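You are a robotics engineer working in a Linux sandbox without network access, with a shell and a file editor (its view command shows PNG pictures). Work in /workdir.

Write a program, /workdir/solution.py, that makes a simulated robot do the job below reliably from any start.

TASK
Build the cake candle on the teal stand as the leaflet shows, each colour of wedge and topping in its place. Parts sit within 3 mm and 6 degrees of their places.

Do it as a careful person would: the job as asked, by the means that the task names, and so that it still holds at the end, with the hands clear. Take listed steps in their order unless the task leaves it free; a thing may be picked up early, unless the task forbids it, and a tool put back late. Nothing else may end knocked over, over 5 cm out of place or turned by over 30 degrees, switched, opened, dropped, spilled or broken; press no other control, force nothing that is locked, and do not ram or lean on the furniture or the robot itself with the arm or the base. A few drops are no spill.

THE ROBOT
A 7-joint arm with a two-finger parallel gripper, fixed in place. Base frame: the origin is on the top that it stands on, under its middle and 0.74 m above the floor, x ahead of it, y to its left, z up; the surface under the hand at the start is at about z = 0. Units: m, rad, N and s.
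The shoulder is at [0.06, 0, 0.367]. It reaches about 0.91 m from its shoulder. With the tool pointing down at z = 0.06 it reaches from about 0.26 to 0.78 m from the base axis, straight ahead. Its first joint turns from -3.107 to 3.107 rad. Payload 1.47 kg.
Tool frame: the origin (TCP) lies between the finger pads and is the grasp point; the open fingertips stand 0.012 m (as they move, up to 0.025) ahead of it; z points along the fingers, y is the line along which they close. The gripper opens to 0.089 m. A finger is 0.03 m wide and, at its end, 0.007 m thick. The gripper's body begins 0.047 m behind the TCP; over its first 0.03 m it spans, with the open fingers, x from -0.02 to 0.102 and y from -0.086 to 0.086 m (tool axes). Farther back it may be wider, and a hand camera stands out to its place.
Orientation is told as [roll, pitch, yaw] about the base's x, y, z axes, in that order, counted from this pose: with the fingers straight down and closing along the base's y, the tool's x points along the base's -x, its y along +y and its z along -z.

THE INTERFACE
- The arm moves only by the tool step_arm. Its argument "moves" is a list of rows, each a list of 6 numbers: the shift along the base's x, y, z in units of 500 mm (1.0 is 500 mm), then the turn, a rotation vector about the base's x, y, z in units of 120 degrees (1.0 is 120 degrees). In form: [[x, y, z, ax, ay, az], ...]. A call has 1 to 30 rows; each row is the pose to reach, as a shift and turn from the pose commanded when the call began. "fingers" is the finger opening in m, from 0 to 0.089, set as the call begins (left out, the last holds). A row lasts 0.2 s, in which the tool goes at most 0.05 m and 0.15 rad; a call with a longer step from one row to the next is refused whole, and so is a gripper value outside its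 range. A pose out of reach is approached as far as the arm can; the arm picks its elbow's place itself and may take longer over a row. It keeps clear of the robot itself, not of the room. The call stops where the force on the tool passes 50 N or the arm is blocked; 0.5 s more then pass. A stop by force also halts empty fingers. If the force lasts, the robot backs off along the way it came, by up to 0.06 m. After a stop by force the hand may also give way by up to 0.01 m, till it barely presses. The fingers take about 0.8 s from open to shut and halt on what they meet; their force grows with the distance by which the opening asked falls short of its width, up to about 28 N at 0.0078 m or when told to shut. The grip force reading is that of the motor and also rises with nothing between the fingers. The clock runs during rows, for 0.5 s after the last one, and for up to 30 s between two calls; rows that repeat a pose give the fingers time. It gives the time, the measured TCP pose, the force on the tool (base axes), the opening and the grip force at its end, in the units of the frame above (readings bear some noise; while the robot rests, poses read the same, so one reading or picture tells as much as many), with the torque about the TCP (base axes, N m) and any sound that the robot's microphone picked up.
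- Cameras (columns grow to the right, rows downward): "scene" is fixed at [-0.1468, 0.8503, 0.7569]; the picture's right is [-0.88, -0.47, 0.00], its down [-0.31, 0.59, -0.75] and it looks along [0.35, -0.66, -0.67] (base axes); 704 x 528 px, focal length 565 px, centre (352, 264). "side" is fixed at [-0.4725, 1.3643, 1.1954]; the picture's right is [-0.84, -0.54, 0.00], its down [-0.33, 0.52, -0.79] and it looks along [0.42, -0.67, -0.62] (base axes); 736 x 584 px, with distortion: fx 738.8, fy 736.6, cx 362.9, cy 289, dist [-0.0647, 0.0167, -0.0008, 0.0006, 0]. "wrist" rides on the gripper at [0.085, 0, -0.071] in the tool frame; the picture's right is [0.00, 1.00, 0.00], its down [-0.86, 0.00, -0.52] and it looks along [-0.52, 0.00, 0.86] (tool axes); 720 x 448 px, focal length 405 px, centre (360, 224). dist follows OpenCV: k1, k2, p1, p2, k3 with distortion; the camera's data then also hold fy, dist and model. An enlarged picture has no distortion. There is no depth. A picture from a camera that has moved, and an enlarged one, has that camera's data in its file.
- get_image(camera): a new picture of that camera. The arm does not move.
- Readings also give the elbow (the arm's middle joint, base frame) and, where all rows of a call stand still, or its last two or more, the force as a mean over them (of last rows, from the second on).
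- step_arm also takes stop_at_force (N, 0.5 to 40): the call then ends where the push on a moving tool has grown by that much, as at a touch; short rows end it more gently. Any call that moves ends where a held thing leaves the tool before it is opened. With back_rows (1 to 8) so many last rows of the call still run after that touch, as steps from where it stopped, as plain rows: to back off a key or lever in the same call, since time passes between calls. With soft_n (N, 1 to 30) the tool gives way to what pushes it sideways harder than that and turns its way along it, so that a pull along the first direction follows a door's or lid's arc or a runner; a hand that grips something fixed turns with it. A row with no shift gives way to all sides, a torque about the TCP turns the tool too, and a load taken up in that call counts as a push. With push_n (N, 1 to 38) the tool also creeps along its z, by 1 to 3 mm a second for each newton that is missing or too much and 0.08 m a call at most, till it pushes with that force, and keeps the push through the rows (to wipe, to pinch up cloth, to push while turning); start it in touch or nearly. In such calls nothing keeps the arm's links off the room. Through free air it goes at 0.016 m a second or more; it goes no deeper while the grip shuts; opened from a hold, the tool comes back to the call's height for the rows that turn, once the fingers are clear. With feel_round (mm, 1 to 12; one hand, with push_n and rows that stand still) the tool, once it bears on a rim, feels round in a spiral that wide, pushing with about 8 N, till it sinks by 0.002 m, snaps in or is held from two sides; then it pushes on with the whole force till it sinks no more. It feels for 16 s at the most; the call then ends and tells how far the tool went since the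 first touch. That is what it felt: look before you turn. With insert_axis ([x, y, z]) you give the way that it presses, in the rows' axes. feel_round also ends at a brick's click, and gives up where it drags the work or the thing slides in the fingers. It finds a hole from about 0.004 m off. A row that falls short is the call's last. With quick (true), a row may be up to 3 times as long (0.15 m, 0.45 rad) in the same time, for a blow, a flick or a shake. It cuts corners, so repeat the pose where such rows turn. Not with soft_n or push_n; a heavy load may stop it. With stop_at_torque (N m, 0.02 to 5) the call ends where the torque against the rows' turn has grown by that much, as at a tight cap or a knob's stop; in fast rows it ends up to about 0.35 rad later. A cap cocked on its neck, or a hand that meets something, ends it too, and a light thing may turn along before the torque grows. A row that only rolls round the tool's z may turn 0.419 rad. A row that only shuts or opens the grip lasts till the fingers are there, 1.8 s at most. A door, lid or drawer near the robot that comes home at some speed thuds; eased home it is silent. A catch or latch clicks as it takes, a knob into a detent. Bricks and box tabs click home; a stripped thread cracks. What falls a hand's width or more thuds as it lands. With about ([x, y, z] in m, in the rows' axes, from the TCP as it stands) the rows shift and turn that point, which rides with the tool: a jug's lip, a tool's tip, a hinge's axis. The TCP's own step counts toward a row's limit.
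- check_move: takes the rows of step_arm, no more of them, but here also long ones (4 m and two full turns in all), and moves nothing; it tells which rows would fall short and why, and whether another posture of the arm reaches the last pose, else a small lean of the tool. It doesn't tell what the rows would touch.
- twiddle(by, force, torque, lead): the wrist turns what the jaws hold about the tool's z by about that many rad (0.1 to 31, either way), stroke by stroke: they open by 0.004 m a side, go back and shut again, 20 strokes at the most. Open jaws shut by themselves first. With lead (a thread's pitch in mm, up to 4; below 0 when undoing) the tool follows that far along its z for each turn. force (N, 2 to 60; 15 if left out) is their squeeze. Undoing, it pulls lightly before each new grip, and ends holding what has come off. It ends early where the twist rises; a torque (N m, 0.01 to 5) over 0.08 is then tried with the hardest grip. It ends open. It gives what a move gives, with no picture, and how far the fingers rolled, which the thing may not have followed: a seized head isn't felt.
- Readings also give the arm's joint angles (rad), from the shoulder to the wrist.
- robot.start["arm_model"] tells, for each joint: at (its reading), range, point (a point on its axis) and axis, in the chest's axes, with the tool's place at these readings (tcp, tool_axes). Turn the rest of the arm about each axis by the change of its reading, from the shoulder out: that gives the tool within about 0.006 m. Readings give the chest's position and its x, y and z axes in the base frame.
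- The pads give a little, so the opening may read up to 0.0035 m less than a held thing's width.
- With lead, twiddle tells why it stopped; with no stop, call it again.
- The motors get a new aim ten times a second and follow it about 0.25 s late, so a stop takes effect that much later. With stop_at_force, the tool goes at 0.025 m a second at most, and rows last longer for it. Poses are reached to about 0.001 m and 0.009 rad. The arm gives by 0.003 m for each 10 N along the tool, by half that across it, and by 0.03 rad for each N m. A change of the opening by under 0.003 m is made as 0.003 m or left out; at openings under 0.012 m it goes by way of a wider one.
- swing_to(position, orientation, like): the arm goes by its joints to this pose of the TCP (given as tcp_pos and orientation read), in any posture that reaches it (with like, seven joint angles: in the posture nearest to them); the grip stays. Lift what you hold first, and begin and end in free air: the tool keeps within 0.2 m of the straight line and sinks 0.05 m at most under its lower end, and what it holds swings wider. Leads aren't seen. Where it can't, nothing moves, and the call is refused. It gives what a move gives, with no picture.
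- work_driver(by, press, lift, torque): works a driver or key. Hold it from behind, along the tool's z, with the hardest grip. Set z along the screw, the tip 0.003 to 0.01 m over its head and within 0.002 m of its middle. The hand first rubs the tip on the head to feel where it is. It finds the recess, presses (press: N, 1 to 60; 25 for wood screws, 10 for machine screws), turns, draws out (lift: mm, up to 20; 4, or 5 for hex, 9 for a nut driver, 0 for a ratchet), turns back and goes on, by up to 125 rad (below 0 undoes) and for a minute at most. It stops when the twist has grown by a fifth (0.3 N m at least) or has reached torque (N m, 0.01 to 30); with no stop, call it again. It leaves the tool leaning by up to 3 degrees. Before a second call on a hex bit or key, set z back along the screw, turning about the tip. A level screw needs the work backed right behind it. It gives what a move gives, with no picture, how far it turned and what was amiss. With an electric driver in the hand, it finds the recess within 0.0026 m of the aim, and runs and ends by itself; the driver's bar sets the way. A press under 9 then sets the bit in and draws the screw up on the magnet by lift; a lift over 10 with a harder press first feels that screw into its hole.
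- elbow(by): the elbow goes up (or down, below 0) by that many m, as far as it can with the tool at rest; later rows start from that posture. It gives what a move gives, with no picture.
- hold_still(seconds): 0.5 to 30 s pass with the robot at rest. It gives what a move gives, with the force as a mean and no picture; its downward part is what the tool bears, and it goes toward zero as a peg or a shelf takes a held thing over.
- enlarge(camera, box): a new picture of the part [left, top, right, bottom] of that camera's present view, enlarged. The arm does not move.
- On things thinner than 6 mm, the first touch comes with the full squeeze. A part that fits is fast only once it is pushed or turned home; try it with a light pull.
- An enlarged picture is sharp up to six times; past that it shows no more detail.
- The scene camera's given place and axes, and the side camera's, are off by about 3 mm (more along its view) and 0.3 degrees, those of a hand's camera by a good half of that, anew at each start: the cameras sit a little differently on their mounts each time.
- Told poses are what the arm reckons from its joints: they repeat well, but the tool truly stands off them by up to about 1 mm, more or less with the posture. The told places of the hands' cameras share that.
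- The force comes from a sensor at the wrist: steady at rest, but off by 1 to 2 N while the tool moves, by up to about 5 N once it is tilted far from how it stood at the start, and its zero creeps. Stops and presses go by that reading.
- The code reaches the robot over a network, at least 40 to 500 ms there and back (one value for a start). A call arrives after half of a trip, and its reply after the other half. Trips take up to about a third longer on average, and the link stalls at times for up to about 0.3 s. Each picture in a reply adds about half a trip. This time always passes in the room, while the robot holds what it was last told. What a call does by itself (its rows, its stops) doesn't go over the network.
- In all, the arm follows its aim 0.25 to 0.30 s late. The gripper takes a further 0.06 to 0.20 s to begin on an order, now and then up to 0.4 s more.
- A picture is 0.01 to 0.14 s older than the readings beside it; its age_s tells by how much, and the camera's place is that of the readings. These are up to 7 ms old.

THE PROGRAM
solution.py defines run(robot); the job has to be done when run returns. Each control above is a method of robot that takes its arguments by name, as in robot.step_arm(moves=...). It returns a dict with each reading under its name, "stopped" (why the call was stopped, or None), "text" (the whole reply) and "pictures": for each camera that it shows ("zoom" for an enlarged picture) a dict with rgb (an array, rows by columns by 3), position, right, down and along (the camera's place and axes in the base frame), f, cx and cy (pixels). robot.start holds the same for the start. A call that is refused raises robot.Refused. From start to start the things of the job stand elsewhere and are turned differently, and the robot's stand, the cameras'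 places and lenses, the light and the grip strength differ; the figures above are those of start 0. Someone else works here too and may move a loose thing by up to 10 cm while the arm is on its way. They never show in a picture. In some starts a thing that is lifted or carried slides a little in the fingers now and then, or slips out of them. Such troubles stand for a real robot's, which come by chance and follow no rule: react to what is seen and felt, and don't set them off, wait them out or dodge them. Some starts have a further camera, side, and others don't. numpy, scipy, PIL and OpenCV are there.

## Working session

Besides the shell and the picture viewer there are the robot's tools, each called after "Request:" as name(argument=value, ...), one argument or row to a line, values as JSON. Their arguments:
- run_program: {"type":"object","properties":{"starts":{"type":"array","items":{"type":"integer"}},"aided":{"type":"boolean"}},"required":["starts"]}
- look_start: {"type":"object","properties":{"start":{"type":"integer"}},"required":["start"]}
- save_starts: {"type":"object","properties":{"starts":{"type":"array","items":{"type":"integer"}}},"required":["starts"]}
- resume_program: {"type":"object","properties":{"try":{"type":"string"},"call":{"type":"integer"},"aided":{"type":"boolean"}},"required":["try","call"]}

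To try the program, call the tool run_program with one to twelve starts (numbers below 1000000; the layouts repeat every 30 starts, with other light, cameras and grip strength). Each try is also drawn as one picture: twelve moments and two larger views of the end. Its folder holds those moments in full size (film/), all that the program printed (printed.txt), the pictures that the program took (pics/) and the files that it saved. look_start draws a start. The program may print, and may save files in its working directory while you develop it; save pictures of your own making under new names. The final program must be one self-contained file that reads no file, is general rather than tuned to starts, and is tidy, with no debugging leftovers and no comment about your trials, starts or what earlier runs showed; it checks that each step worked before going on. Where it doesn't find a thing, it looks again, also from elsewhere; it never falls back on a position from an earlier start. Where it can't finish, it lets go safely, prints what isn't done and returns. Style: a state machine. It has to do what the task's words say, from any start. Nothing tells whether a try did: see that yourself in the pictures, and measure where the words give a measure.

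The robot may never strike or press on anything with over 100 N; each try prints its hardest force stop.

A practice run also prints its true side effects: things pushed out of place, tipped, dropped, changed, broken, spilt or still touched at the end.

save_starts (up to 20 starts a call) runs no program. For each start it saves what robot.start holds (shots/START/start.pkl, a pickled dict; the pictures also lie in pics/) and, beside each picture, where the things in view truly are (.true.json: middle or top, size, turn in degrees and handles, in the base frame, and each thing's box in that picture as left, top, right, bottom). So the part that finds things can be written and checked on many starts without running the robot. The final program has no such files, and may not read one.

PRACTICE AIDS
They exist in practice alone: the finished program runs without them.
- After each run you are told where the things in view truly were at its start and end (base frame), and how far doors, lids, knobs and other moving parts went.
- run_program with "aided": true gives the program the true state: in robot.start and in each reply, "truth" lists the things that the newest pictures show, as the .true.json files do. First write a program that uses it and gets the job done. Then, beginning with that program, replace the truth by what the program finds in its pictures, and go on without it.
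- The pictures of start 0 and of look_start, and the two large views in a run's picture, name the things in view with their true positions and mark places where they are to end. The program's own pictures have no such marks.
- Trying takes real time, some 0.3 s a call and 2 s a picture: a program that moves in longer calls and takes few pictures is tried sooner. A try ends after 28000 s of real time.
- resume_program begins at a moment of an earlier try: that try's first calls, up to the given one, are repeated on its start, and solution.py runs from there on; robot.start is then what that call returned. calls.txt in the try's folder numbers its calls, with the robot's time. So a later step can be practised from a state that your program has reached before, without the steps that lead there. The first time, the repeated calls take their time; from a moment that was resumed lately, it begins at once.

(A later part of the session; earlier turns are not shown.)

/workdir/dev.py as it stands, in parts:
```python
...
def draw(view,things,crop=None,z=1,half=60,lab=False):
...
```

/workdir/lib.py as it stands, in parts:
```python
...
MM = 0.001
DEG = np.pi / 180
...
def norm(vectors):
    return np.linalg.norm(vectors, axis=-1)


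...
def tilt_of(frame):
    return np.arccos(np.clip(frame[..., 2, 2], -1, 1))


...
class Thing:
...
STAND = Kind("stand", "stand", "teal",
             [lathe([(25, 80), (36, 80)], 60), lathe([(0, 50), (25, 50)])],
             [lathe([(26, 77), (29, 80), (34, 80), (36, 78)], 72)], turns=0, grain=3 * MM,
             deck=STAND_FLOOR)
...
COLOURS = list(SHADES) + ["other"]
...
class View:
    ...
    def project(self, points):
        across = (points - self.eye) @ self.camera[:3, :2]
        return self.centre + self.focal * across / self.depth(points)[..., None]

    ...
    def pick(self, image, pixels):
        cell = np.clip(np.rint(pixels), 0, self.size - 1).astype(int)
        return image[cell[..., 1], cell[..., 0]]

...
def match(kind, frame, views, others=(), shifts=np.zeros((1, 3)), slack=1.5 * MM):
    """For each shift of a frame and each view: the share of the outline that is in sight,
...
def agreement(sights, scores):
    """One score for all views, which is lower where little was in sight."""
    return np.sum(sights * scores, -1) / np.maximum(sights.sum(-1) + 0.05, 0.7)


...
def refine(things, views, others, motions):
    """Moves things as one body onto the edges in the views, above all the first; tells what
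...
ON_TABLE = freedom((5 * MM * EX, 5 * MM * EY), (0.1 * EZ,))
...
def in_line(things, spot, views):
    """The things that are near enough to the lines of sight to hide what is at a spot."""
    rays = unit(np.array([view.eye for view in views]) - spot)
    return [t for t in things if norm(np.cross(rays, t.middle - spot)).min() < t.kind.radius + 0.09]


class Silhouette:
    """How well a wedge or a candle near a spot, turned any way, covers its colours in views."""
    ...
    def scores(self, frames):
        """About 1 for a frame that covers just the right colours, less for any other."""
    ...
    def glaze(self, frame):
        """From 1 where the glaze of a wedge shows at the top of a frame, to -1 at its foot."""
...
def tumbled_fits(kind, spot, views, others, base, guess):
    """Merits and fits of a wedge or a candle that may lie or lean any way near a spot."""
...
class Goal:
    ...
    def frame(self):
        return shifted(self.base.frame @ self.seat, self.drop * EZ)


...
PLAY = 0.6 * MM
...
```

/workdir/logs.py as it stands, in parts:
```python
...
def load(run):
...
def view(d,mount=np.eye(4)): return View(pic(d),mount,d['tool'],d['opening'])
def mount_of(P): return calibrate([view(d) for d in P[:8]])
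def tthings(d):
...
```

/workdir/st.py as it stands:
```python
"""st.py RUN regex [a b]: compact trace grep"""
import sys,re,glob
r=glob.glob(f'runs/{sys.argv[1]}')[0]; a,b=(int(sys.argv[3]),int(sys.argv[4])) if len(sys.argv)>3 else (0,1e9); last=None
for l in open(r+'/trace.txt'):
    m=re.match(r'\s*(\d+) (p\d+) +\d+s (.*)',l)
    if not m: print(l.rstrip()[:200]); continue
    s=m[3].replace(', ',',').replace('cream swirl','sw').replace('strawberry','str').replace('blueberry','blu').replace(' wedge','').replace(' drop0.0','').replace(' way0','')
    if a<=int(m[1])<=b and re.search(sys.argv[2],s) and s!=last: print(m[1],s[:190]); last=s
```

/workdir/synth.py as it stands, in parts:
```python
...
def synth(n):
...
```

View /workdir/runs/025_start348/film.png

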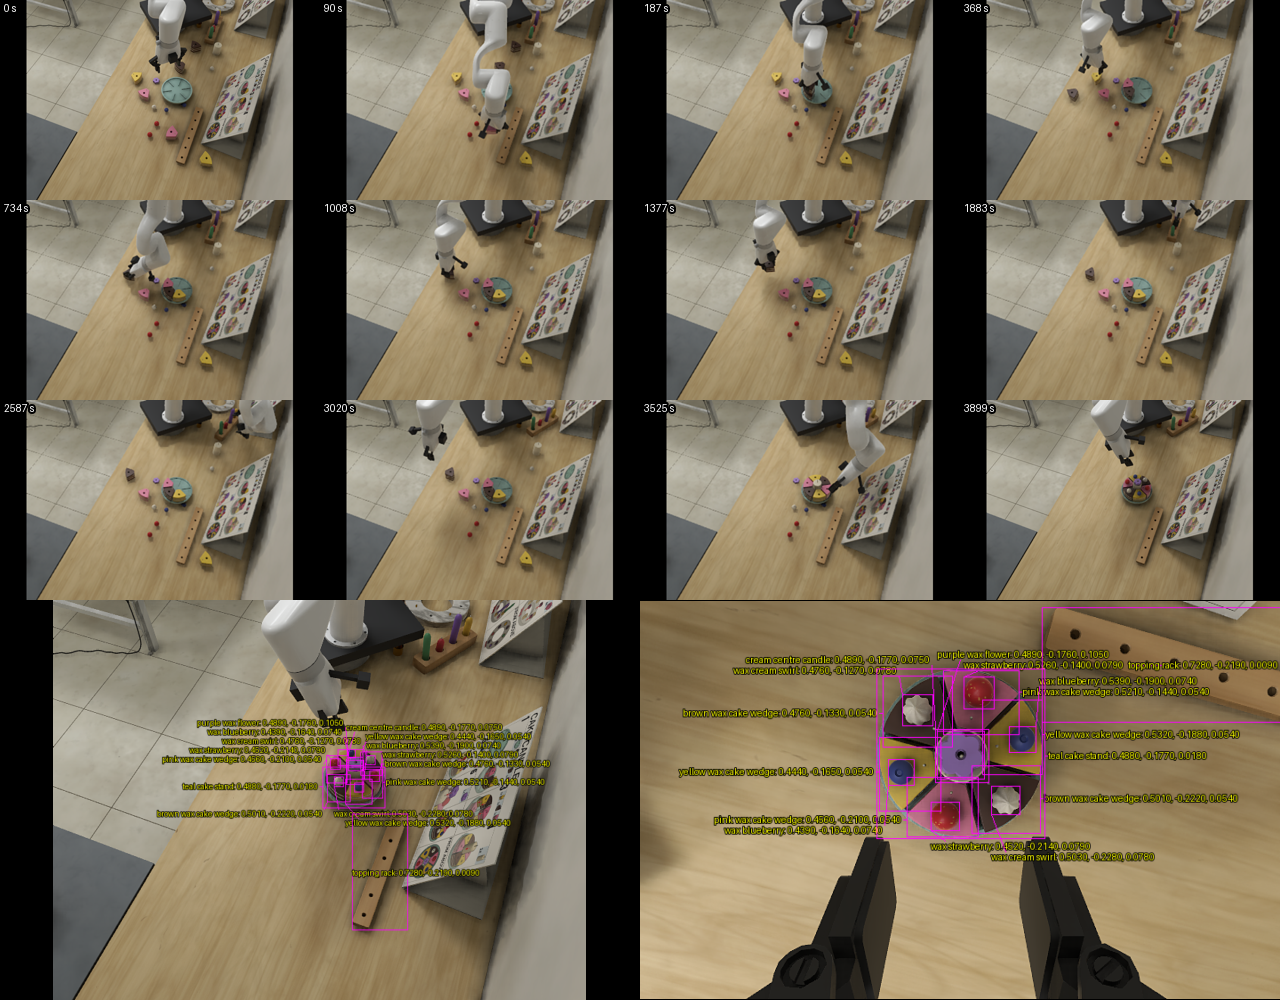

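```bash
cd /workdir && cat lab.py; sed -n '/^SHADES/,/^def match/p' src/m3_view.py
```

```text
"""lab.py RUN x,y,z n n ...: crops round a point, picture and labels"""
from logs import *
import sys
P=load(sys.argv[1]); M=mount_of(P); p=np.array([float(x) for x in sys.argv[2].split(',')])*MM; T=[]
for n in sys.argv[3:]:
    d=[d for d in P if d['n']==int(n)][0]; v=view(d,M)
    T.append(np.vstack([draw(v,[],p,2,55),draw(v,[],p,2,55,True)]))
cv2.imwrite('tmp/a.png',np.hstack(T))
SHADES = {
    "wood": (0.030, [(-0.03, -0.06, 0.3), (0, 0, 0), (0.05, 0.12, -0.5), (0.08, 0.17, -1.2),
                     (0, 0, -1.2), (0, 0, 0)]),
    "rack": (0.025, [(0.06, 0.02, 0.15), (0.15, 0.19, -0.55), (0.2, 0.24, -1.1)]),
    "white": (0.035, [(-0.14, -0.3, 0.5), (-0.09, -0.19, 0.2), (-0.04, -0.11, -0.4),
                      (-0.11, -0.25, -0.6), (-0.11, -0.25, 0.1)]),
    "black": (0.055, [(-0.15, -0.33, -0.8), (-0.08, -0.2, -1.6), (0, -0.15, -3)]),
    "brown": (0.040, [(-0.02, -0.28, -0.3), (0.2, -0.12, -1.15), (0.27, -0.02, -1.7)]),
    "pink": (0.060, [(0.2, -0.42, 0.2), (0.42, -0.5, -0.3), (0.45, -0.3, -0.9)]),
    "yellow": (0.045, [(-0.03, 0.22, 0.35), (0.03, 0.66, 0.1), (0.09, 0.75, -0.6)]),
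    "red": (0.120, [(0.75, -0.15, -0.8), (1.25, -0.3, -1.5), (1.0, 0, -2.3)]),
    "blue": (0.070, [(-0.12, -0.62, -0.5), (-0.28, -0.88, -0.9), (-0.15, -0.65, -1.8)]),
    "purple": (0.050, [(0.02, -0.6, 0.1), (0.12, -0.73, -0.3), (0.16, -0.62, -1.1)]),
    "teal": (0.045, [(-0.25, -0.28, 0.5), (-0.32, -0.26, 0.1), (-0.34, -0.2, -1.0)]),
}
COLOURS = list(SHADES) + ["other"]
# What the sponge of a wedge may be taken for, and whether the glaze is the richer in colour.
SPONGE = {"pink": ("brown",), "brown": ("red", "rack")}
RICHER_GLAZE = {"pink": 1, "yellow": 1, "brown": -1}
SHADE_LOW = np.array([-0.8, -1.3, -3.0])
SHADE_STEP = np.array([0.0125, 0.0125, 0.1])
SHADE_CELLS = np.array([192, 192, 40])


@functools.cache
def colour_table():
    """The number of the nearest colour for each cell of the colour space."""
    scale = np.array([1, 0.75, 0.2], np.float32)
    cells = (np.indices(SHADE_CELLS).reshape(3, -1).T + 0.5) * SHADE_STEP + SHADE_LOW
    cells = cells.astype(np.float32) * scale
    least = np.full(len(cells), 5.0, np.float32)
    table = np.full(len(cells), COLOURS.index("other"), np.uint8)
    for number, (spread, line) in enumerate(SHADES.values()):
        for start, end in itertools.pairwise(np.array(line, np.float32) * scale):
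            share = np.clip((cells - start) @ (end - start) / norm(end - start) ** 2, 0, 1)
            distance = norm(cells - start - share[:, None] * (end - start)) / spread
            table[distance < least] = number
            least = np.minimum(least, distance)
    return table.reshape(SHADE_CELLS)


def label_colours(rgb):
    """The number of the colour of each pixel."""
    smooth = cv2.GaussianBlur(rgb.astype(np.float32), (0, 0), 0.8)
    red, green, blue = np.moveaxis(np.log(smooth + 4), 2, 0)
    shades = np.dstack([red - green, green - blue, green])
    some = shades[::4, ::4].reshape(-1, 3)
    wooden = np.all((some > (0.03, 0.2, 4.0)) & (some < (0.3, 0.58, 5.5)), 1)
    shades -= np.median(some[wooden], 0) if wooden.sum() > 200 else (0.15, 0.32, 5.0)
    clipped = smooth[..., 0] > 247
    shades[clipped, 0] = np.maximum(shades[clipped, 0], np.minimum(shades[clipped, 1] / 2, 0))
    cell = np.clip(((shades - SHADE_LOW) / SHADE_STEP).astype(int), 0, SHADE_CELLS - 1)
    return colour_table()[cell[..., 0], cell[..., 1], cell[..., 2]]


class View:
    """A picture of the wrist camera, with the colour of each pixel."""

    def __init__(self, picture, mount, tool, opening):
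        self.tool, self.fingers = tool, fingers_at(tool, opening)
        axes = np.array([picture[name] for name in ("right", "down", "along")]).T
        self.told = pose(picture["position"], turn(turn_vector(axes)))
        self.camera = self.told @ mount
        self.focal = picture["f"]
        self.centre = np.array([picture["cx"], picture["cy"]]) - 0.5
        self.rgb = np.ascontiguousarray(picture["rgb"])
        self.size = np.array(self.rgb.shape[1::-1])
        self.labels = label_colours(self.rgb)
        self.shielded = self.paint(self.fingers, 3) | self.paint(links_at(tool, opening), 6)

    @property
    def eye(self):
        return self.camera[:3, 3]

    def mask(self, *colours):
        return np.isin(self.labels, [COLOURS.index(c) for c in colours]).astype(np.uint8)

    def depth(self, points):
        return np.maximum((points - self.eye) @ self.camera[:3, 2], 5 * MM)

    def project(self, points):
        across = (points - self.eye) @ self.camera[:3, :2]
        return self.centre + self.focal * across / self.depth(points)[..., None]

    def rays(self, pixels):
        return (pixels - self.centre) / self.focal @ self.camera[:3, :2].T + self.camera[:3, 2]

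    def on_level(self, pixels, height):
        """Where the rays through pixels meet a level."""
        rays = self.rays(pixels)
        return self.eye + rays * (height - self.eye[2]) / np.minimum(rays[..., 2:], -0.05)

    def pick(self, image, pixels):
        cell = np.clip(np.rint(pixels), 0, self.size - 1).astype(int)
        return image[cell[..., 1], cell[..., 0]]

    def frames(self, pixels, border=3):
        return np.all((pixels > border) & (pixels < self.size - 1 - border), -1)

    def shows(self, pixels):
        """Whether pixels are in the picture and not on the hand."""
        return self.frames(pixels) & (self.pick(self.shielded, pixels) == 0)

    def hides(self, things, points):
        return screened(self.eye, things, points)

    def polygon(self, corners):
        """The corners that bound a convex piece in the picture, in order, and their pixels."""
        pixels = self.project(corners)
        order = cv2.convexHull(pixels.astype(np.float32), returnPoints=False)[:, 0]
        return corners[order], pixels[order]

    def outline(self, frame, pieces, count):
        """Points along the joint outline of convex pieces, their pixels and outward normals."""
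        polygons = [self.polygon(place(frame, piece)) for piece in pieces]
        sides = [np.roll(pixels, -1, 0) - pixels for _, pixels in polygons]
        normals = [unit(side[:, ::-1] * (1, -1)) for side in sides]
        step = max(sum(norm(side).sum() for side in sides) / count, 1.0)
        found = []
        for k, (corners, _) in enumerate(polygons):
            ends = np.r_[0, np.cumsum(norm(sides[k]))]
            along = np.interp(np.arange(step / 2, ends[-1], step), ends, np.arange(len(ends)))
            side = along.astype(int)
            points = corners[side] + (along - side)[:, None] * (
                np.roll(corners, -1, 0) - corners)[side]
            pixels = self.project(points)
            free = np.ones(len(points), bool)
            for other, (_, bounds) in enumerate(polygons):
                if other != k:
                    free &= (pixels @ normals[other].T
                             - np.sum(bounds * normals[other], 1)).max(1) > 0.7
            found.append((points[free], pixels[free], normals[k][side][free]))
        return [np.concatenate(column) for column in zip(*found)]

    def paint(self, things, margin):
        """A mask of the pixels that the things cover."""
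        image = np.zeros(self.labels.shape, np.uint8)
        for thing in things:
            for solid in thing.kind.solids:
                pixels = self.polygon(place(thing.frame, solid))[1]
                cv2.fillConvexPoly(image, np.clip(pixels, -3e4, 3e4).round().astype(np.int32), 1)
        return cv2.dilate(image, np.ones((2 * margin + 1,) * 2))


# ---------------------------------------------------------------- fitting shapes to pictures

ARM_ERROR = 0.7 * MM        # how far two views may disagree
SHAPE_ERROR = 0.3 * MM      # how far an outline may lie from its model's
# How many degrees a part may pitch, roll and spin between the pads.
LOOSENESS = {"wedge": (3.5, 0.3, 0.5), "candle": (2.5, 0.3, 0.5), "topping": (1, 2, 2),
             "flower": (2, 0.3, 8)}


def match(kind, frame, views, others=(), shifts=np.zeros((1, 3)), slack=1.5 * MM):
```

```bash
cd /workdir && python3 st.py 025_start348 'found|gone|moved|STOP|TOUCH|relocate . 0.[0-5]|cake' 56 1560 | grep -v 'cake 0.[5-9]' | cut -c1-130 | awk 'NR<=24'
```

```text
60 relocate 1 0.33 0.33 0.08 <brown [498,-225,52] t178 y-66 up[0.0,-0.0,-1.0] ERR [-1.4,-3.2,-2.3] t0 dy-0.4>
230 found <brown [498,-220,51] t170 y108 up[-0.2,0.0,-1.0] ERR [-2.3,2.3,-3.1] t0 dy3.5>
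246 relocate 1 0.52 0.52 0.06 <brown [505,-231,41] t178 y-103 up[0.0,0.0,-1.0] ERR [4.0,-8.9,-12.5] t0 dy-1.9>
257 relocate 1 0.29 0.29 0.01 <brown [514,-219,64] t34 y31 up[-0.5,0.3,0.8] ERR [12.6,2.8,9.5] t0 dy145.4>
260 relocate 1 0.30 0.30 0.02 <brown [493,-206,55] t174 y-34 up[0.1,-0.1,-1.0] ERR [-8.3,15.8,1.2] t0 dy7.2>
553 found <brown [287,-360,24] t0 y-45 ERR [-0.5,-1.0,-0.5] t0 dy-0.1>
775 found <brown [184,198,36] t80 y93 up[-0.9,0.4,0.2] ERR [-316.8,420.0,-17.7] t0 dy-123.0>
775 found <brown [568,-168,110] t150 y-83 up[0.5,-0.1,-0.9] ERR [66.9,53.8,56.2] t0 dy-20.5>
806 relocate 2 0.07 0.00 0.04 <brown [477,-131,30] t43 y106 up[0.3,0.6,0.7] ERR [-23.5,91.2,-23.9] t0 dy-68.2>
806 relocate 1 0.02 0.02 0.05 <brown [430,-102,27] t112 y-108 up[0.7,-0.6,-0.4] ERR [-71.0,120.4,-27.1] t0 dy-97.2>
811 relocate 2 0.39 0.34 0.01 <brown [213,204,21] t90 y45 up[0.5,-0.9,0.0] ERR [-287.9,426.1,-33.1] t0 dy30.4>
811 relocate 1 0.43 0.43 0.06 <brown [215,215,56] t171 y-21 up[0.0,0.1,-1.0] ERR [-286.3,436.7,2.1] t0 dy130.2>
815 relocate 2 0.01 -0.00 0.05 <brown [210,197,24] t0 y-78 ERR [-290.9,419.2,-30.5] t0 dy-2.9>
815 relocate 1 0.42 0.42 0.00 <brown [234,225,67] t30 y69 up[-0.5,-0.2,0.9] ERR [-266.7,447.5,13.3] t0 dy119.0>
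818 relocate 1 0.47 0.47 0.01 <brown [208,215,53] t125 y168 up[0.8,0.2,-0.6] ERR [-292.7,436.6,-0.8] t0 dy-89.0>
821 relocate 3 0.00 -0.00 0.05 <brown [191,213,23] t0 y-112 ERR [-310.1,435.0,-30.5] t0 dy-37.1>
821 relocate 1 0.47 0.47 0.04 <brown [190,191,47] t30 y-59 up[-0.3,-0.4,0.9] ERR [-311.0,413.1,-6.7] t0 dy-46.4>
824 relocate 2 0.57 0.67 0.08 <brown [189,196,47] t130 y103 up[-0.4,0.6,-0.6] ERR [-311.6,417.6,-7.3] t0 dy-67.8>
824 relocate 1 0.53 0.53 0.01 <brown [196,184,63] t146 y77 up[-0.5,0.3,-0.8] ERR [-305.0,406.1,9.1] t0 dy-66.2>
827 relocate 3 0.41 0.10 0.00 <brown [185,201,21] t169 y43 up[-0.2,0.0,-1.0] ERR [-315.9,423.3,-33.4] t0 dy-62.1>
827 relocate 1 0.08 0.08 0.01 <brown [133,244,21] t90 y56 up[0.5,0.9,0.0] ERR [-367.7,466.0,-33.1] t0 dy-139.0>
847 found <brown [183,217,66] t148 y5 up[-0.4,-0.4,-0.9] ERR [-317.8,438.7,11.5] t0 dy-52.9>
859 relocate 1 0.41 0.41 0.04 <brown [159,236,21] t170 y19 up[-0.2,0.0,-1.0] ERR [-342.4,457.8,-33.4] t0 dy-86.5>
878 relocate 1 0.48 0.48 0.01 <brown [222,239,58] t23 y48 ERR [-279.1,461.0,4.3] t0 dy123.1>
```

```bash
cd /workdir && rm -f tmp/a.png; python3 - <<'E'
from logs import *
P=load('025_start348'); M=mount_of(P); T=[]
for n,p in ((53,(501,-222,70)),(60,(501,-222,70)),(246,(501,-222,70)),(63,(355,-91,40)),(824,(196,199,40))):
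    d=[d for d in P if d['n']==n][0]; v=view(d,M); p=np.array(p)*MM
    T.append(np.vstack([draw(v,[],p,1,120),draw(v,[],p,1,120,True)]))
    if n in(60,63,246):
        sm=cv2.GaussianBlur(v.rgb.astype(np.float32),(0,0),.8); r,g,b=np.moveaxis(np.log(sm+4),2,0); S=np.dstack([r-g,g-b,g]); so=S[::4,::4].reshape(-1,3); w=np.all((so>(.03,.2,4))&(so<(.3,.58,5.5)),1); W=np.median(so[w],0)
        px=v.project(p+np.array([[8,8,0],[-8,8,0],[10,-5,0],[-10,-5,0]])*MM)
        print(n,W.round(2),w.mean().round(2),v.pick(sm,px).round().tolist(),(v.pick(S,px)-W).round(2).tolist(),[COLOURS[k] for k in v.pick(v.labels,px)])
cv2.imwrite('tmp/a.png',np.hstack(T))
E
```

```text
60 [0.15 0.32 4.71] 0.61 [[56.0, 41.0, 34.0], [58.0, 40.0, 34.0], [54.0, 40.0, 35.0], [60.0, 43.0, 36.0]] [[0.11999999731779099, -0.15000000596046448, -0.8899999856948853], [0.18000000715255737, -0.1599999964237213, -0.9100000262260437], [0.11999999731779099, -0.1899999976158142, -0.9200000166893005], [0.15000000596046448, -0.17000000178813934, -0.8600000143051147]] ['brown', 'brown', 'brown', 'brown']
246 [0.14 0.32 4.77] 0.33 [[56.0, 39.0, 32.0], [54.0, 37.0, 30.0], [59.0, 42.0, 35.0], [55.0, 38.0, 31.0]] [[0.18000000715255737, -0.14000000059604645, -1.0099999904632568], [0.20999999344348907, -0.11999999731779099, -1.0499999523162842], [0.1599999964237213, -0.14000000059604645, -0.9399999976158142], [0.20000000298023224, -0.12999999523162842, -1.0399999618530273]] ['brown', 'brown', 'brown', 'brown']
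63 [0.15 0.33 4.53] 0.72 [[65.0, 57.0, 54.0], [72.0, 63.0, 60.0], [68.0, 59.0, 57.0], [74.0, 65.0, 63.0]] [[-0.019999999552965164, -0.2800000011920929, -0.4300000071525574], [-0.019999999552965164, -0.28999999165534973, -0.33000001311302185], [-0.019999999552965164, -0.28999999165534973, -0.38999998569488525], [-0.019999999552965164, -0.30000001192092896, -0.30000001192092896]] ['brown', 'brown', 'brown', 'brown']
```

View /workdir/tmp/a.png

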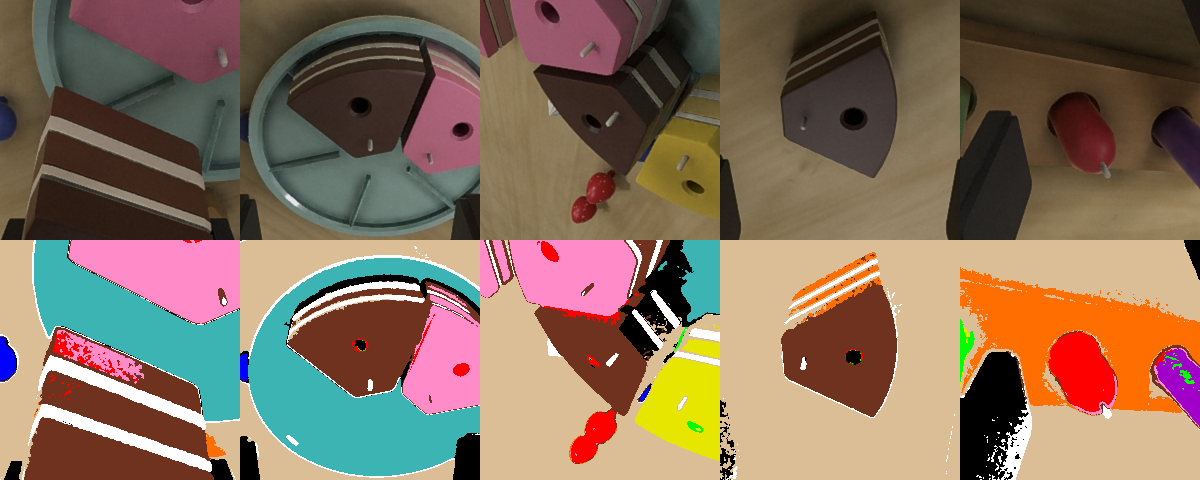

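```bash
cd /workdir && python3 st.py 025_start348 '.' 53 60 | cut -c1-170; sed -n '/^def match/,/^def edges\|^def refine(/p' src/m3_view.py | head -110; cat replay.py
```

```text
53 held 0.46 <brown [503,-222,114] t0 y-75 ERR [1.9,-0.7,0.5] t0 dy0.2> [-1.75,0.04,-0.27] 0.31
53 cake 0.72 [0.37,-0.41,0.31] <stand [489,-177,18] t0 y-45 ERR [1.4,-0.0,0.3] t0 dy0.2>
53 room 3.39
53 -- SET_DOWN
56 short 0.46 [0.76,-0.16,0.46]
56 -- RELEASE
58 -- CHECK
60 cake 0.80 [-1.02,0.01,0.01] <stand [488,-177,18] t0 y-45 ERR [0.4,-0.0,0.0] t0 dy0.2>
60 cake 0.83 [0.0,-0.04,0.07] <stand [488,-177,18] t0 y-45 ERR [0.3,0.1,0.1] t0 dy0.2>
60 merit 0.52
60 relocate 1 0.33 0.33 0.08 <brown [498,-225,52] t178 y-66 up[0.0,-0.0,-1.0] ERR [-1.4,-3.2,-2.3] t0 dy-0.4>
60 merit 0.67
60 -- CHOOSE
60 plan <brown [356,-93,24] t0 y-75 ERR [1.7,-2.6,-0.5] t0 dy0.9> 2 <cost1.1 w48 op64 place0 goal [501,-222,30] t0> None
60 -- APPROACH
def match(kind, frame, views, others=(), shifts=np.zeros((1, 3)), slack=1.5 * MM):
    """For each shift of a frame and each view: the share of the outline that is in sight,
    and how much more of the kind's colour lies just inside it than just outside."""
    middle = place(frame, kind.middle)
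    sights, scores = np.zeros((2, len(shifts), len(views)))
    sponge = ("white", *SPONGE.get(kind.colour, ())) if kind.tumbled(frame) else ()
    numbers = [COLOURS.index(colour) for colour in (kind.colour, *sponge)]
    inset = 5 if sponge and kind.family == "candle" else 1      # its rim takes the table's colour
    for k, view in enumerate(views):
        gap = max(slack * view.focal / view.depth(middle), 1.5)
        moves = (view.project(middle + shifts) - view.project(middle))[:, None]
        shares = []
        for pieces, side in ((kind.coat(frame), -inset), (kind.solids, 1)):
            points, pixels, normals = view.outline(frame, pieces, 60)
            samples = pixels + side * gap * normals + moves
            seen = view.shows(samples) & ~view.hides(others, points)
            if side > 0:
                alike = [other for other in others if other.kind.colour == kind.colour]
                seen &= ~view.hides(alike, view.on_level(pixels + gap * normals, 0))
            coloured = np.isin(view.pick(view.labels, samples),
                               numbers[:1] if side > 0 else numbers)
            shares.append((coloured & seen).sum(1) / (seen.sum(1) + 1))
            if side < 0:
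                sights[:, k] = seen.sum(1) / max(len(points), 1)
        scores[:, k] = shares[0] - shares[1]
    return sights, scores


def agreement(sights, scores):
    """One score for all views, which is lower where little was in sight."""
    return np.sum(sights * scores, -1) / np.maximum(sights.sum(-1) + 0.05, 0.7)


def best_match(kind, frames, views, others, shifts, **options):
    """The shifted frame that agrees best with the views, and its score."""
    scores = np.array([agreement(*match(kind, frame, views, others, shifts, **options))
                       for frame in frames])
    best = np.argmax(scores.max(1))
    plateau = scores[best] > scores[best].max() - 0.02
    return shifted(frames[best], shifts[plateau].mean(0)), scores[best].max()


def features(thing, view):
    """Where a thing should show edges: points, their pixels, the edges' normals in the
    picture, and which of them are on its outline."""
    kind, rotation = thing.kind, thing.frame[:3, :3]
    found = [view.outline(thing.frame, kind.coat(thing.frame), 160)]
    if (view.eye - thing.middle) @ rotation[:, 2] > 0:
        found += [view.outline(thing.frame, [hole], 20) for hole in kind.holes]
    if kind.lines is not None and view.depth(thing.middle) < 0.2 + 0.2 * kind.tumbled(thing.frame):
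        points = place(thing.frame, kind.lines[:, 0])
        facing = np.sum(unit(view.eye - points) * (kind.lines[:, 2] @ rotation.T), 1) > 0.25
        pixels = view.project(points)
        along = unit(view.project(points + MM * kind.lines[:, 1] @ rotation.T) - pixels)
        found.append((points[facing], pixels[facing], along[facing, ::-1] * (1, -1)))
    points, pixels, normals = (np.concatenate(column) for column in zip(*found))
    return points, pixels, normals, np.arange(len(points)) < len(found[0][0])


def edges(thing, view, others, reach):
"""replay(run, upto): runs that try's own solution.py against its log till call upto; returns (module, job)"""
import pickle,importlib.util,cv2,numpy as np
class Stop(Exception): pass
class Fake:
    class Refused(Exception): pass
    def __init__(s,log,upto): s.log=log; s.n=0; s.upto=upto; s.start=s._fat(log[0][2])
    def _fat(s,r):
        r=dict(r)
        if r.get('pictures'): r['pictures']={k:{**p,'rgb':cv2.imdecode(p['rgb'],1)} for k,p in r['pictures'].items()}
        return r
    def __getattr__(s,name):
        def call(**kw):
            s.n+=1
            if s.n>s.upto: s.last=(name,kw); raise Stop
            n,k,r=s.log[s.n]; assert n==name,(s.n,n,name)
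            if isinstance(r,str): raise s.Refused(r)
            return s._fat(r)
        return call
def replay(run,upto,path=None):
    import sys
    sp=importlib.util.spec_from_file_location('sol',path or f'runs/{run}/solution.py'); m=importlib.util.module_from_spec(sp); sys.modules['sol']=m; sp.loader.exec_module(m)
    f=Fake(pickle.load(open(f'runs/{run}/log.pkl','rb')),upto); j=m.Job(f)
    try: j.run()
    except Stop: pass
    return m,j
```

```bash
cd /workdir && sed -n '1,/^def find_leaflet/p' src/m4_find.py
```

```text
# ---------------------------------------------------------------- finding things

ON_TABLE = freedom((5 * MM * EX, 5 * MM * EY), (0.1 * EZ,))
UNEVEN = freedom((MM * EZ,), (0.12 * EX, 0.12 * EY))
ANY_WAY = freedom(4 * MM * np.eye(3), 0.12 * np.eye(3))
BARE = ("wood", "rack")
BASE_AXIS = np.array([0.06, 0, 0])
REACH = 0.93
GRAZING = 17 * DEG      # a line of sight flatter than this tells little


def colour_share(views, points, colours):
    """In how many views each point has one of the colours, and in how many it is in sight."""
    hits = sights = 0
    for view in views:
        pixels = view.project(points)
        shown = view.shows(pixels)
        hits, sights = hits + shown * view.pick(view.mask(*colours), pixels), sights + shown
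    return hits.astype(int), sights


def best_views(views, point, count=4):
    showing = [view for view in views if view.shows(view.project(point))]
    return sorted(showing, key=lambda view: norm(view.eye - point))[:count]


def spots(kind, views, known, base, fallen):
    """Middles of patches of a kind's colour and about its size, on the table or on a base,
    apart from known things."""
    painted = np.vstack(kind.painted)
    height, half = painted[:, 2].mean(), np.ptp(painted[:, :2], axis=0).min() / 2
    if base:
        height, known = height + base.deck, [t for t in known if t.kind.colour == kind.colour]
    found = []
    for view in views:
        mask = view.mask(kind.colour) & ~view.paint(known, 1)
        if fallen and kind.family == "wedge":
            mask = cv2.morphologyEx(mask, cv2.MORPH_CLOSE, np.ones((13, 13)))
        contours = cv2.findContours(mask, cv2.RETR_EXTERNAL, cv2.CHAIN_APPROX_SIMPLE)[0]
        cv2.drawContours(mask, contours, -1, 1, -1)
        inner = cv2.GaussianBlur(cv2.distanceTransform(mask, cv2.DIST_L2, 5), (0, 0), 1.5)
        rows, columns = np.nonzero((inner >= cv2.dilate(inner, np.ones((9, 9)))) & (inner > 1.5))
        points = view.on_level(np.c_[columns, rows], height)
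        size = (inner[rows, columns] + 1) * view.depth(points) / view.focal / half
        within = base.covers(points, 8 * MM) if base else norm(points - BASE_AXIS) < REACH
        within &= unit(view.eye - points)[:, 2] > np.sin(GRAZING)
        found += [(abs(s - 1), p) for s, p in zip(size[within], points[within]) if 0.4 < s < 1.5]
    kept = []
    for _, point in sorted(found, key=lambda entry: entry[0]):
        if all(norm(point - other) > 0.7 * half for other in kept):
            kept.append(point)
    return kept


def base_under(things, point):
    """The highest of the things on which something at a point may lie; None for the table."""
    return max((t for t in things if t.deck and t.deck < point[2] and t.covers(point, 3 * MM)),
               key=lambda thing: thing.deck, default=None)


def rest_frames(kind, spot, base, fallen):
    """The ways a thing may stand or lie at a spot, on the table or on a base."""
    yaws = np.arange(0, 360 / kind.turns, 10) * DEG if kind.turns else [0]
    rotations = [turn(yaw * EZ) for yaw in yaws]
    if kind.family == "topping" or fallen and kind.family == "flower":
        rotations += [turn(yaw * EZ) @ turn(rest) for rest in kind.rests for yaw in circle(20)]
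    frames = [kind.resting(spot, rotation, base.deck if base else 0) for rotation in rotations]
    for socket in base.sockets if base and kind.waist else ():
        if norm((socket - spot)[:2]) < 22 * MM:
            frames = [kind.nested(socket, np.eye(3)), *frames] + [
                kind.nested(socket, turn(yaw * EZ) @ turn(tilt))
                for tilt in tilts(47, 70, 95, 120) for yaw in circle(12)] + [
                kind.nested(socket, turn(180 * DEG * EY))]
    return frames


def in_line(things, spot, views):
    """The things that are near enough to the lines of sight to hide what is at a spot."""
    rays = unit(np.array([view.eye for view in views]) - spot)
    return [t for t in things if norm(np.cross(rays, t.middle - spot)).min() < t.kind.radius + 0.09]


class Silhouette:
    """How well a wedge or a candle near a spot, turned any way, covers its colours in views."""

    def __init__(self, kind, spot, views, others):
        self.kind, self.views, self.spot, self.others = kind, views, spot, others
        heights = kind.facets[0][:, 2] / MM
        self.layers = np.searchsorted(WEDGE_STRIPES, heights) % 2 * (kind.family == "wedge")
        self.maps = []
        for view in views:
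            columns, rows = (np.arange(0, size, 4) + 1.5 for size in view.size)
            rays = unit(view.rays(grid(rows, columns)[:, ::-1]))
            hidden = view.hides(others, view.eye + rays * (norm(view.eye - spot) - 10 * MM))
            blind = cv2.resize(hidden.reshape(len(rows), -1).astype(np.uint8), view.size)
            blind |= view.shielded | view.paint([t for t in others if t.kind is kind], 1)
            body = view.mask(kind.colour, *SPONGE.get(kind.colour, ())) * 2.0 - 1
            body[view.mask("rack") & view.paint([t for t in others if t.kind is RACK], 2) > 0] = -1
            body[(body < 0) & (view.rgb[..., 1] < 0.5 * np.median(view.rgb[..., 1]))] = 0
            image = np.dstack([body, 0.4 * view.mask("white") - 0.7 * body - 0.3])
            image[blind > 0] = 0
            image[[0, -1]] = image[:, [0, -1]] = 0
            self.maps.append(cv2.GaussianBlur(image, (0, 0), 1.0))

    def scores(self, frames):
        """About 1 for a frame that covers just the right colours, less for any other."""
        points, normals = self.kind.facets
        places, total = place(frames, points), 0
        for view, image in zip(self.views, self.maps):
            eyes = place(np.linalg.inv(frames), view.eye)
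            areas = (np.maximum(eyes @ normals.T - np.sum(points * normals, 1), 0)
                     / view.depth(places) ** 3 * view.depth(self.spot) ** 2)
            values = view.pick(image, view.project(places))[:, np.arange(len(points)), self.layers]
            total += (areas * values).sum(1)
        astray = norm(np.cross(place(frames, self.kind.middle) - self.spot,
                               unit(self.views[0].eye - self.spot))) - 25 * MM
        sunk = -places[..., 2].min(1) - MM
        return 4 * total / len(self.views) - np.maximum([astray, sunk], 0).sum(0) / (30 * MM)

    def climb(self, frames, motions):
        """The best frame that comes of trying ever smaller random motions on the best so far."""
        random, scores = np.random.default_rng(0), self.scores(frames)
        for size in np.geomspace(2, 0.15, 14):
            best = np.argsort(-scores)[:30]
            trials = frames[random.choice(best, 130)]
            steps = random.normal(0, size, (len(trials), motions.shape[1])) @ motions.T
            middles = place(trials, self.kind.middle) + steps[:, :3]
            trials[:, :3, :3] = turn(steps[:, 3:]) @ trials[:, :3, :3]
            trials[:, :3, 3] = middles - trials[:, :3, :3] @ self.kind.middle
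            frames = np.concatenate([frames[best], trials])
            scores = np.r_[scores[best], self.scores(trials)]
        return frames[scores.argmax()]

    def at_rest(self, rest, height):
        """The best frame in which it lies in one of its rests on a level."""
        view, kind = self.views[0], self.kind
        rise = Thing(kind, kind.resting(self.spot, turn(rest), height)).middle[2]
        spot = view.on_level(view.project(self.spot), rise)
        frames = [kind.resting(spot, turn(yaw * EZ) @ turn(rest), height) for yaw in circle(30)]
        frames = np.concatenate([shifted(frames, shift) for shift in square(12 * MM, 6 * MM)])
        return self.climb(frames, ON_TABLE)

    def glaze(self, frame):
        """From 1 where the glaze of a wedge shows at the top of a frame, to -1 at its foot."""
        points, normals = self.kind.facets
        heights, contrasts = points[:, 2] / MM, [0]
        for view in self.views:
            pixels = view.project(place(frame, points))
            seen = view.shows(pixels) & (np.abs(normals[:, 2]) < 0.1) & (
                unit(normals) @ frame[:3, :3].T @ unit(view.eye - self.spot) > 0.3)
            colours = view.pick(view.rgb, pixels) + 1.0
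            richness = 1 - colours.min(1) / colours.max(1)
            bands = [richness[seen & (np.abs(heights - middle) < 4)] for middle in (35, 5)]
            if min(map(len, bands)) > 3:
                contrasts.append(np.median(bands[0]) - np.median(bands[1]))
        return np.clip(RICHER_GLAZE[self.kind.colour] * sum(contrasts) / 0.06, -1, 1)

    def wick(self, frame):
        """From 1 where the wick of a candle shows at the top of a frame, to -1 at its foot."""
        votes = 0
        for view, way in itertools.product(self.views, (1, -1)):
            line = place(frame, self.kind.middle + way * np.arange(40, 54, 2)[:, None] * MM * EZ)
            across = unit(np.cross(frame[:3, 2], view.eye - line[0]))
            pixels = view.project(line[:, None] + span(5 * MM, 0.5 * MM)[:, None] * across)
            white = view.pick(view.mask("white"), pixels) > 0
            telling = (view.shows(pixels).all(1) & ~white[:, [0, -1]].any(1)
                       & ~view.hides([Thing(self.kind, frame), *self.others], line))
            votes += way * np.sum(telling * np.where(white.any(1), 1, -1))
        return np.clip(votes / len(line), -1, 1)


def tumbled_fits(kind, spot, views, others, base, guess):
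    """Merits and fits of a wedge or a candle that may lie or lean any way near a spot."""
    silhouette = Silhouette(kind, spot, views, others)
    height = base.deck if base else 0
    flat = np.array([silhouette.at_rest(rest, height) for rest in (np.zeros(3), *kind.rests)])
    flat = flat[np.argsort(-silhouette.scores(flat))]
    flip = twist(np.eye(4), kind.middle, np.r_[0, 0, 0, np.pi * EX])
    flat = [*flat[:4], *(f @ flip for f in flat[:2] if abs(f[2, 2]) < 0.5)]
    leaning = [silhouette.climb(frame[None], ANY_WAY) for frame in (*flat[:3], guess)]
    fits, topside = [], silhouette.glaze if kind.family == "wedge" else silhouette.wick
    for frames, motions, favour in ((flat, ON_TABLE, 0.06),
                                    ([guess, *leaning, *(leaning @ flip)], ANY_WAY, 0)):
        for thing in (Thing(kind, frame) for frame in frames):
            quality = refine([thing], views, others, motions)
            cover = min(silhouette.scores(thing.frame[None])[0],
                        0.4 + agreement(*match(kind, thing.frame, views, others))[0])
            fits.append(((quality + cover) / 2 + favour + 0.1 * topside(thing.frame), thing))
    return fits


def locate(kind, spot, views, others, reach, base=None, guess=None, fallen=False):
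    """The thing near a spot that fits the views best, above all the first; its score, and its
    lead over the best that lies otherwise.  Without a guess, it is sought less thoroughly."""
    others = in_line(others, spot, views)
    frames = ([] if guess is None else [guess]) + rest_frames(kind, spot, base, fallen)
    shifts = square(reach, reach / 6)
    scores = np.array([agreement(*match(kind, frame, views, others, shifts)) for frame in frames])
    favours = np.zeros(len(frames))
    favours[0] = 0.1 * (guess is not None and base is not None and tilt_of(guess) < 10 * DEG)
    tried, fits = [], []
    for k in np.argsort(-scores.max(1) - favours, kind="stable"):
        thing = Thing(kind, shifted(frames[k], shifts[scores[k] > scores[k].max() - 0.02].mean(0)))
        if not all(thing.differs(other) for other in tried):
            continue
        tried.append(Thing(kind, thing.frame))
        motions = ON_TABLE
        if base and (kind.family == "wedge" or not thing.upright):
            motions = np.hstack([ON_TABLE, UNEVEN * (0.4 if thing.upright else 1)])
        quality = refine([thing], views, others, motions)
        if base and tilt_of(thing.frame) < 3.5 * DEG and kind.family == "wedge":
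            thing.frame = kind.resting(thing.middle, tipped(thing.frame[:3, :3], 0), base.deck)
            refine([thing], views, others, ON_TABLE)
        sights, close = match(kind, thing.frame, views, others, square(1.2, 0.4) * MM, 1.1 * MM)
        fits.append(((quality + agreement(sights.max(0), close.max(0))) / 2 + favours[k], thing))
        if len(fits) == (1 if guess is None or kind.family != "topping" else 8):
            break
    D("merit", fits[0][0]) if kind.lines is not None else 0  #D
    if kind.facets and (fallen or guess is not None and fits[0][0] < 0.55):
        fits = tumbled_fits(kind, spot, views, others, base, fits[0][1].frame)
    merit, best = max(fits, key=lambda fit: fit[0])
    lead = min((merit - other for other, thing in fits if thing.differs(best)), default=1)
    return best, agreement(*match(kind, best.frame, views, others))[0], lead


def stands_on_table(kind, spot, views):
    """Whether there is bare table round a spot, as there isn't round a printed figure."""
    ring = spot * (1, 1, 0) + np.array([(kind.radius + 12 * MM) * heading(a) for a in circle(24)])
    hits, sights = colour_share(views, ring, BARE)
    return hits.sum() > 0.3 * sights.sum()


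def find(kind, views, known, bases=()):
    """Things of a kind apart from known ones, the likeliest first.  Where bases are given,
    they may have fallen, and lie on those as well as on the table."""
    found = []
    for base in (None, *bases):
        for spot in spots(kind, views, known, base, bool(bases)):
            near = best_views(views, spot)
            if not near or not (base or stands_on_table(kind, spot, views)) or any(
                    norm(thing.middle - spot) < kind.radius / 2 for _, thing in found):
                continue
            thing, score, _ = locate(kind, spot, near, known, max(10 * MM, kind.radius / 3), base,
                                     fallen=bool(bases))
            if score > 0.5 and not any(other.holds(thing.middle) for other in known):
                found.append((score - 0.15 * bool(base), thing))
    kept = []
    for _, thing in sorted(found, key=lambda entry: -entry[0]):
        if all(norm(np.cross(unit(thing.middle - views[0].eye), other.middle - thing.middle))
               > 0.6 * kind.radius for other in kept):
            kept.append(thing)
    return kept


def find_leaflet(views, stand):
```

```bash
cd /workdir && sed -n '/^class Clutter/,$p' src/m4_find.py; python3 st.py 025_start348 '^(?!cake|merit|room|near)' 925 985 | cut -c1-150 | grep -v -- '-- ' | head -20
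```

```text
class Clutter:
    """The table, and the space over it that looks taken up by things outside the kit."""

    def __init__(self):
        ticks = span(0.96, 12 * MM)
        self.shape = (len(ticks), len(ticks))
        self.cells = grid(ticks, ticks, [0])
        heights = np.r_[20:140:12, 140:300:20] * MM
        self.points = self.cells[:, None] + heights[:, None] * EZ
        self.hits, self.sights = np.zeros((2, len(self.cells)))
        self.taken, self.clear = np.zeros((2, *self.points.shape[:2]), bool)
        self.bare = np.zeros((0, 3))
        self.sides = np.array([[0, 0, 1.0]])

    def over_table(self, points, margin):
        return outside(self.sides, points) < -margin

    def find_table(self, view, things):
        hits, sights = colour_share([view], self.cells, ("wood",))
        self.hits += hits
        self.sights += sights * (view.pick(view.paint(things, 2), view.project(self.cells)) == 0)
        patches, count = ndimage.label(ndimage.binary_opening(
            (self.hits > 0.6 * self.sights).reshape(self.shape), np.ones((4, 4))))
        if count:
            sizes = np.bincount(patches.ravel())
            sizes[0] = 0
            self.bare = self.cells[sizes[patches.ravel()] > 0.2 * sizes.max()]
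            self.sides = footprint(self.bare)

    def carve(self, view, low, tall):
        """Take in a view, given the known things that one can and can't see over."""
        blind = view.paint(tall, 6) | view.shielded
        strange = 1 - (view.paint(low, 5) | view.mask("wood") | blind)
        strange = cv2.dilate(cv2.morphologyEx(strange, cv2.MORPH_OPEN, np.ones((7, 7))),
                             np.ones((7, 7)))
        rows, levels = np.nonzero(~self.clear & self.over_table(self.cells, 0)[:, None])
        pixels = view.project(self.points[rows, levels])
        seen = view.frames(pixels) & (view.depth(self.points[rows, levels]) > 0.06)
        odd = view.pick(strange, pixels) > 0
        self.clear[rows, levels] = seen & ~odd & (view.pick(blind, pixels) == 0)
        rows, levels, pixels = rows[seen & odd], levels[seen & odd], pixels[seen & odd]
        self.taken[rows, levels] |= self.over_table(view.on_level(pixels, 0), 0.015)

    def foreign(self, things):
        """Points that fill the clutter, which stands on the table and not on known things."""
        filled = self.taken & ~self.clear
        filled[:, 3:] = False
        for level in range(1, filled.shape[1]):
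            filled[:, level] |= filled[:, level - 1] & ~self.clear[:, level]
        points = self.points[filled]
        points = points[self.over_table(points, 0.015)]
        for thing in things:
            points = points[outside(footprint(place(thing.frame, thing.kind.corners)), points)
                            > 15 * MM]
        return points
925 relocate 4 0.76 0.87 0.04 <brown [190,214,24] t90 y-134 up[1.0,0.0,0.0] ERR [-311.0,436.3,-30.0] t0 dy120.7>
925 plan <brown [190,214,24] t90 y-134 up[1.0,0.0,0.0] ERR [-311.0,436.3,-30.0] t0 dy120.7> 2 None <cost0.5 w66 op82 place5 goal [302,-346,24] t90>
928 relocate 5 0.58 0.37 0.01 <brown [190,226,30] t137 y-143 up[-0.7,-0.1,-0.7] ERR [-310.7,448.2,-23.8] t0 dy127.6>
928 relocate 1 0.70 0.70 0.03 <brown [188,246,57] t69 y-132 up[0.9,-0.2,0.4] ERR [-312.9,467.6,3.2] t0 dy160.0>
928 plan <brown [188,246,57] t69 y-132 up[0.9,-0.2,0.4] ERR [-312.9,467.6,3.2] t0 dy160.0> 2 None <cost5.6 w66 op82 place68 goal [288,-360,0] t0>
931 relocate 2 0.53 0.45 0.01 <brown [179,229,42] t35 y-145 up[0.5,-0.3,0.8] ERR [-321.5,450.7,-12.1] t0 dy141.3>
931 relocate 1 0.47 0.47 0.02 <brown [173,222,61] t140 y22 up[-0.6,-0.3,-0.8] ERR [-328.1,444.4,7.4] t0 dy-52.7>
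931 plan <brown [179,229,42] t35 y-145 up[0.5,-0.3,0.8] ERR [-321.5,450.7,-12.1] t0 dy141.3> 2 None <cost3.6 w66 op82 place32 goal [288,-360,0] t0>
934 relocate 3 0.00 -0.03 0.06 <brown [192,212,24] t0 y-130 ERR [-309.5,433.7,-30.5] t0 dy-54.9>
934 relocate 1 0.51 0.51 0.01 <brown [197,236,45] t150 y-97 up[-0.0,-0.5,-0.9] ERR [-303.9,458.3,-8.6] t0 dy-116.6>
934 plan <brown [197,236,45] t150 y-97 up[-0.0,-0.5,-0.9] ERR [-303.9,458.3,-8.6] t0 dy-116.6> 2 None <cost14.2 w66 op82 place55 goal [275,-375,24] t9
936 plan <brown [197,236,45] t150 y-97 up[-0.0,-0.5,-0.9] ERR [-303.9,458.3,-8.6] t0 dy-116.6> 2 None <cost15.8 w66 op82 place61 goal [378,-461,24] t9
940 STOPPED swing_to the force on the tool passed its limit at 50 N (the readings are from after the stop); the commanded pose is now the measured one
941 plan <brown [197,236,45] t150 y-97 up[-0.0,-0.5,-0.9] ERR [-303.9,458.3,-8.6] t0 dy-116.6> 2 None <cost16.9 w66 op82 place27 goal [284,-380,24] t9
946 relocate 2 0.35 0.16 0.07 <brown [192,243,21] t169 y-116 up[-0.2,0.0,-1.0] ERR [-308.9,465.3,-33.4] t0 dy139.1>
946 relocate 1 0.51 0.51 0.10 <brown [199,249,21] t169 y-98 up[-0.2,0.0,-1.0] ERR [-302.3,470.6,-33.4] t0 dy157.3>
946 plan <brown [199,249,21] t169 y-98 up[-0.2,0.0,-1.0] ERR [-302.3,470.6,-33.4] t0 dy157.3> 2 None <cost1.4 w48 op64 place18 goal [288,-363,44] t169
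948 plan <brown [199,249,21] t169 y-98 up[-0.2,0.0,-1.0] ERR [-302.3,470.6,-33.4] t0 dy157.3> 2 None <cost3.0 w48 op64 way34 place34 goal [285,-360,44
951 relocate 1 0.61 0.61 0.09 <brown [226,271,59] t172 y-157 up[-0.1,-0.0,-1.0] ERR [-275.2,493.0,5.0] t0 dy115.0>
951 plan <brown [226,271,59] t172 y-157 up[-0.1,-0.0,-1.0] ERR [-275.2,493.0,5.0] t0 dy115.0> 2 None <cost12.4 w66 op82 place66 goal [369,-493,24] t90
```

```bash
cd /workdir
cat > tmp/t348.py <<'E'
import sys; sys.path.insert(0,'/workdir')
from logs import *
import lib
from lib import _fmt
P=load('025_start348'); M=mount_of(P)
for n in (60,63,71,230,246):
    d=[d for d in P if d['n']==n][0]; v=view(d,M); T=tthings(d); w=min((t for t in T if t.kind.name=='brown wedge'),key=lambda t:norm(t.middle-(.501,-.222,.05)))
    O=in_line([t for t in T if t is not w],w.middle,[v]); st=next((t for t in T if t.kind is STAND),None)
    if norm(w.middle-(.501,-.222,.05))>.01: continue
    t=Thing(w.kind,w.frame); q=refine([t],[v],O,ON_TABLE); S=Silhouette(w.kind,w.middle,[v],O)
    print(n,'q %.2f agree %.2f sil %.2f glaze %.2f'%(q,agreement(*match(w.kind,t.frame,[v],O))[0],S.scores(t.frame[None])[0],S.glaze(t.frame)))
    print('   ',[(round(m,2),int(tilt_of(t.frame)/DEG)) for m,t in tumbled_fits(w.kind,w.middle,[v],O,st,t.frame)])
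E
python3 tmp/t348.py; grep -h "merit" runs/02[3-5]*/trace.txt | awk '{printf "%.1f\n",$NF-0.049}' | sort | uniq -c | tr '\n' ' '
```

```text
60 q 0.60 agree 0.77 sil 0.89 glaze -1.00
    [(np.float64(0.51), 0), (np.float64(0.73), 169), (np.float64(0.27), 89), (np.float64(0.39), 90), (np.float64(0.67), 1), (np.float64(0.6), 3), (np.float64(0.63), 162), (np.float64(0.57), 30), (np.float64(0.67), 1), (np.float64(0.68), 176), (np.float64(0.61), 16), (np.float64(0.59), 150), (np.float64(0.88), 178)]
63 q 0.00 agree 0.00 sil 0.00 glaze 0.00
    [(np.float64(0.06), 0), (np.float64(0.06), 90), (np.float64(0.06), 90), (np.float64(0.06), 89), (np.float64(0.06), 90), (np.float64(0.0), 0), (np.float64(0.0), 0), (np.float64(0.0), 90), (np.float64(0.0), 90), (np.float64(0.0), 0), (np.float64(0.0), 180), (np.float64(0.0), 90), (np.float64(0.0), 90), (np.float64(0.0), 180)]
71 q 0.57 agree 0.48 sil 0.15 glaze -0.27
    [(np.float64(0.36), 169), (np.float64(0.32), 0), (np.float64(0.07), 90), (np.float64(0.27), 90), (np.float64(0.33), 0), (np.float64(0.3), 158), (np.float64(0.27), 4), (np.float64(0.22), 41), (np.float64(0.32), 4), (np.float64(0.33), 19), (np.float64(0.33), 178), (np.float64(0.23), 136), (np.float64(0.34), 178)]
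230 q 0.69 agree 0.86 sil 0.78 glaze -1.00
    [(np.float64(0.71), 169), (np.float64(0.46), 0), (np.float64(0.49), 89), (np.float64(0.26), 90), (np.float64(0.66), 2), (np.float64(0.63), 165), (np.float64(0.55), 23), (np.float64(0.6), 22), (np.float64(0.59), 17), (np.float64(0.45), 14), (np.float64(0.55), 156), (np.float64(0.62), 158), (np.float64(0.66), 162)]
246 q 0.61 agree 0.94 sil 0.47 glaze -0.91
    [(np.float64(0.5), 0), (np.float64(0.45), 169), (np.float64(0.19), 89), (np.float64(0.35), 90), (np.float64(0.47), 0), (np.float64(0.48), 0), (np.float64(0.53), 174), (np.float64(0.31), 41), (np.float64(0.47), 0), (np.float64(0.64), 179), (np.float64(0.28), 5), (np.float64(0.32), 137), (np.float64(0.68), 179)]
     25 -0.0      86 0.0     235 0.1     155 0.2     151 0.3      74 0.4      41 0.5      20 0.6      98 0.7     374 0.8     163 0.9      71 1.0 
```

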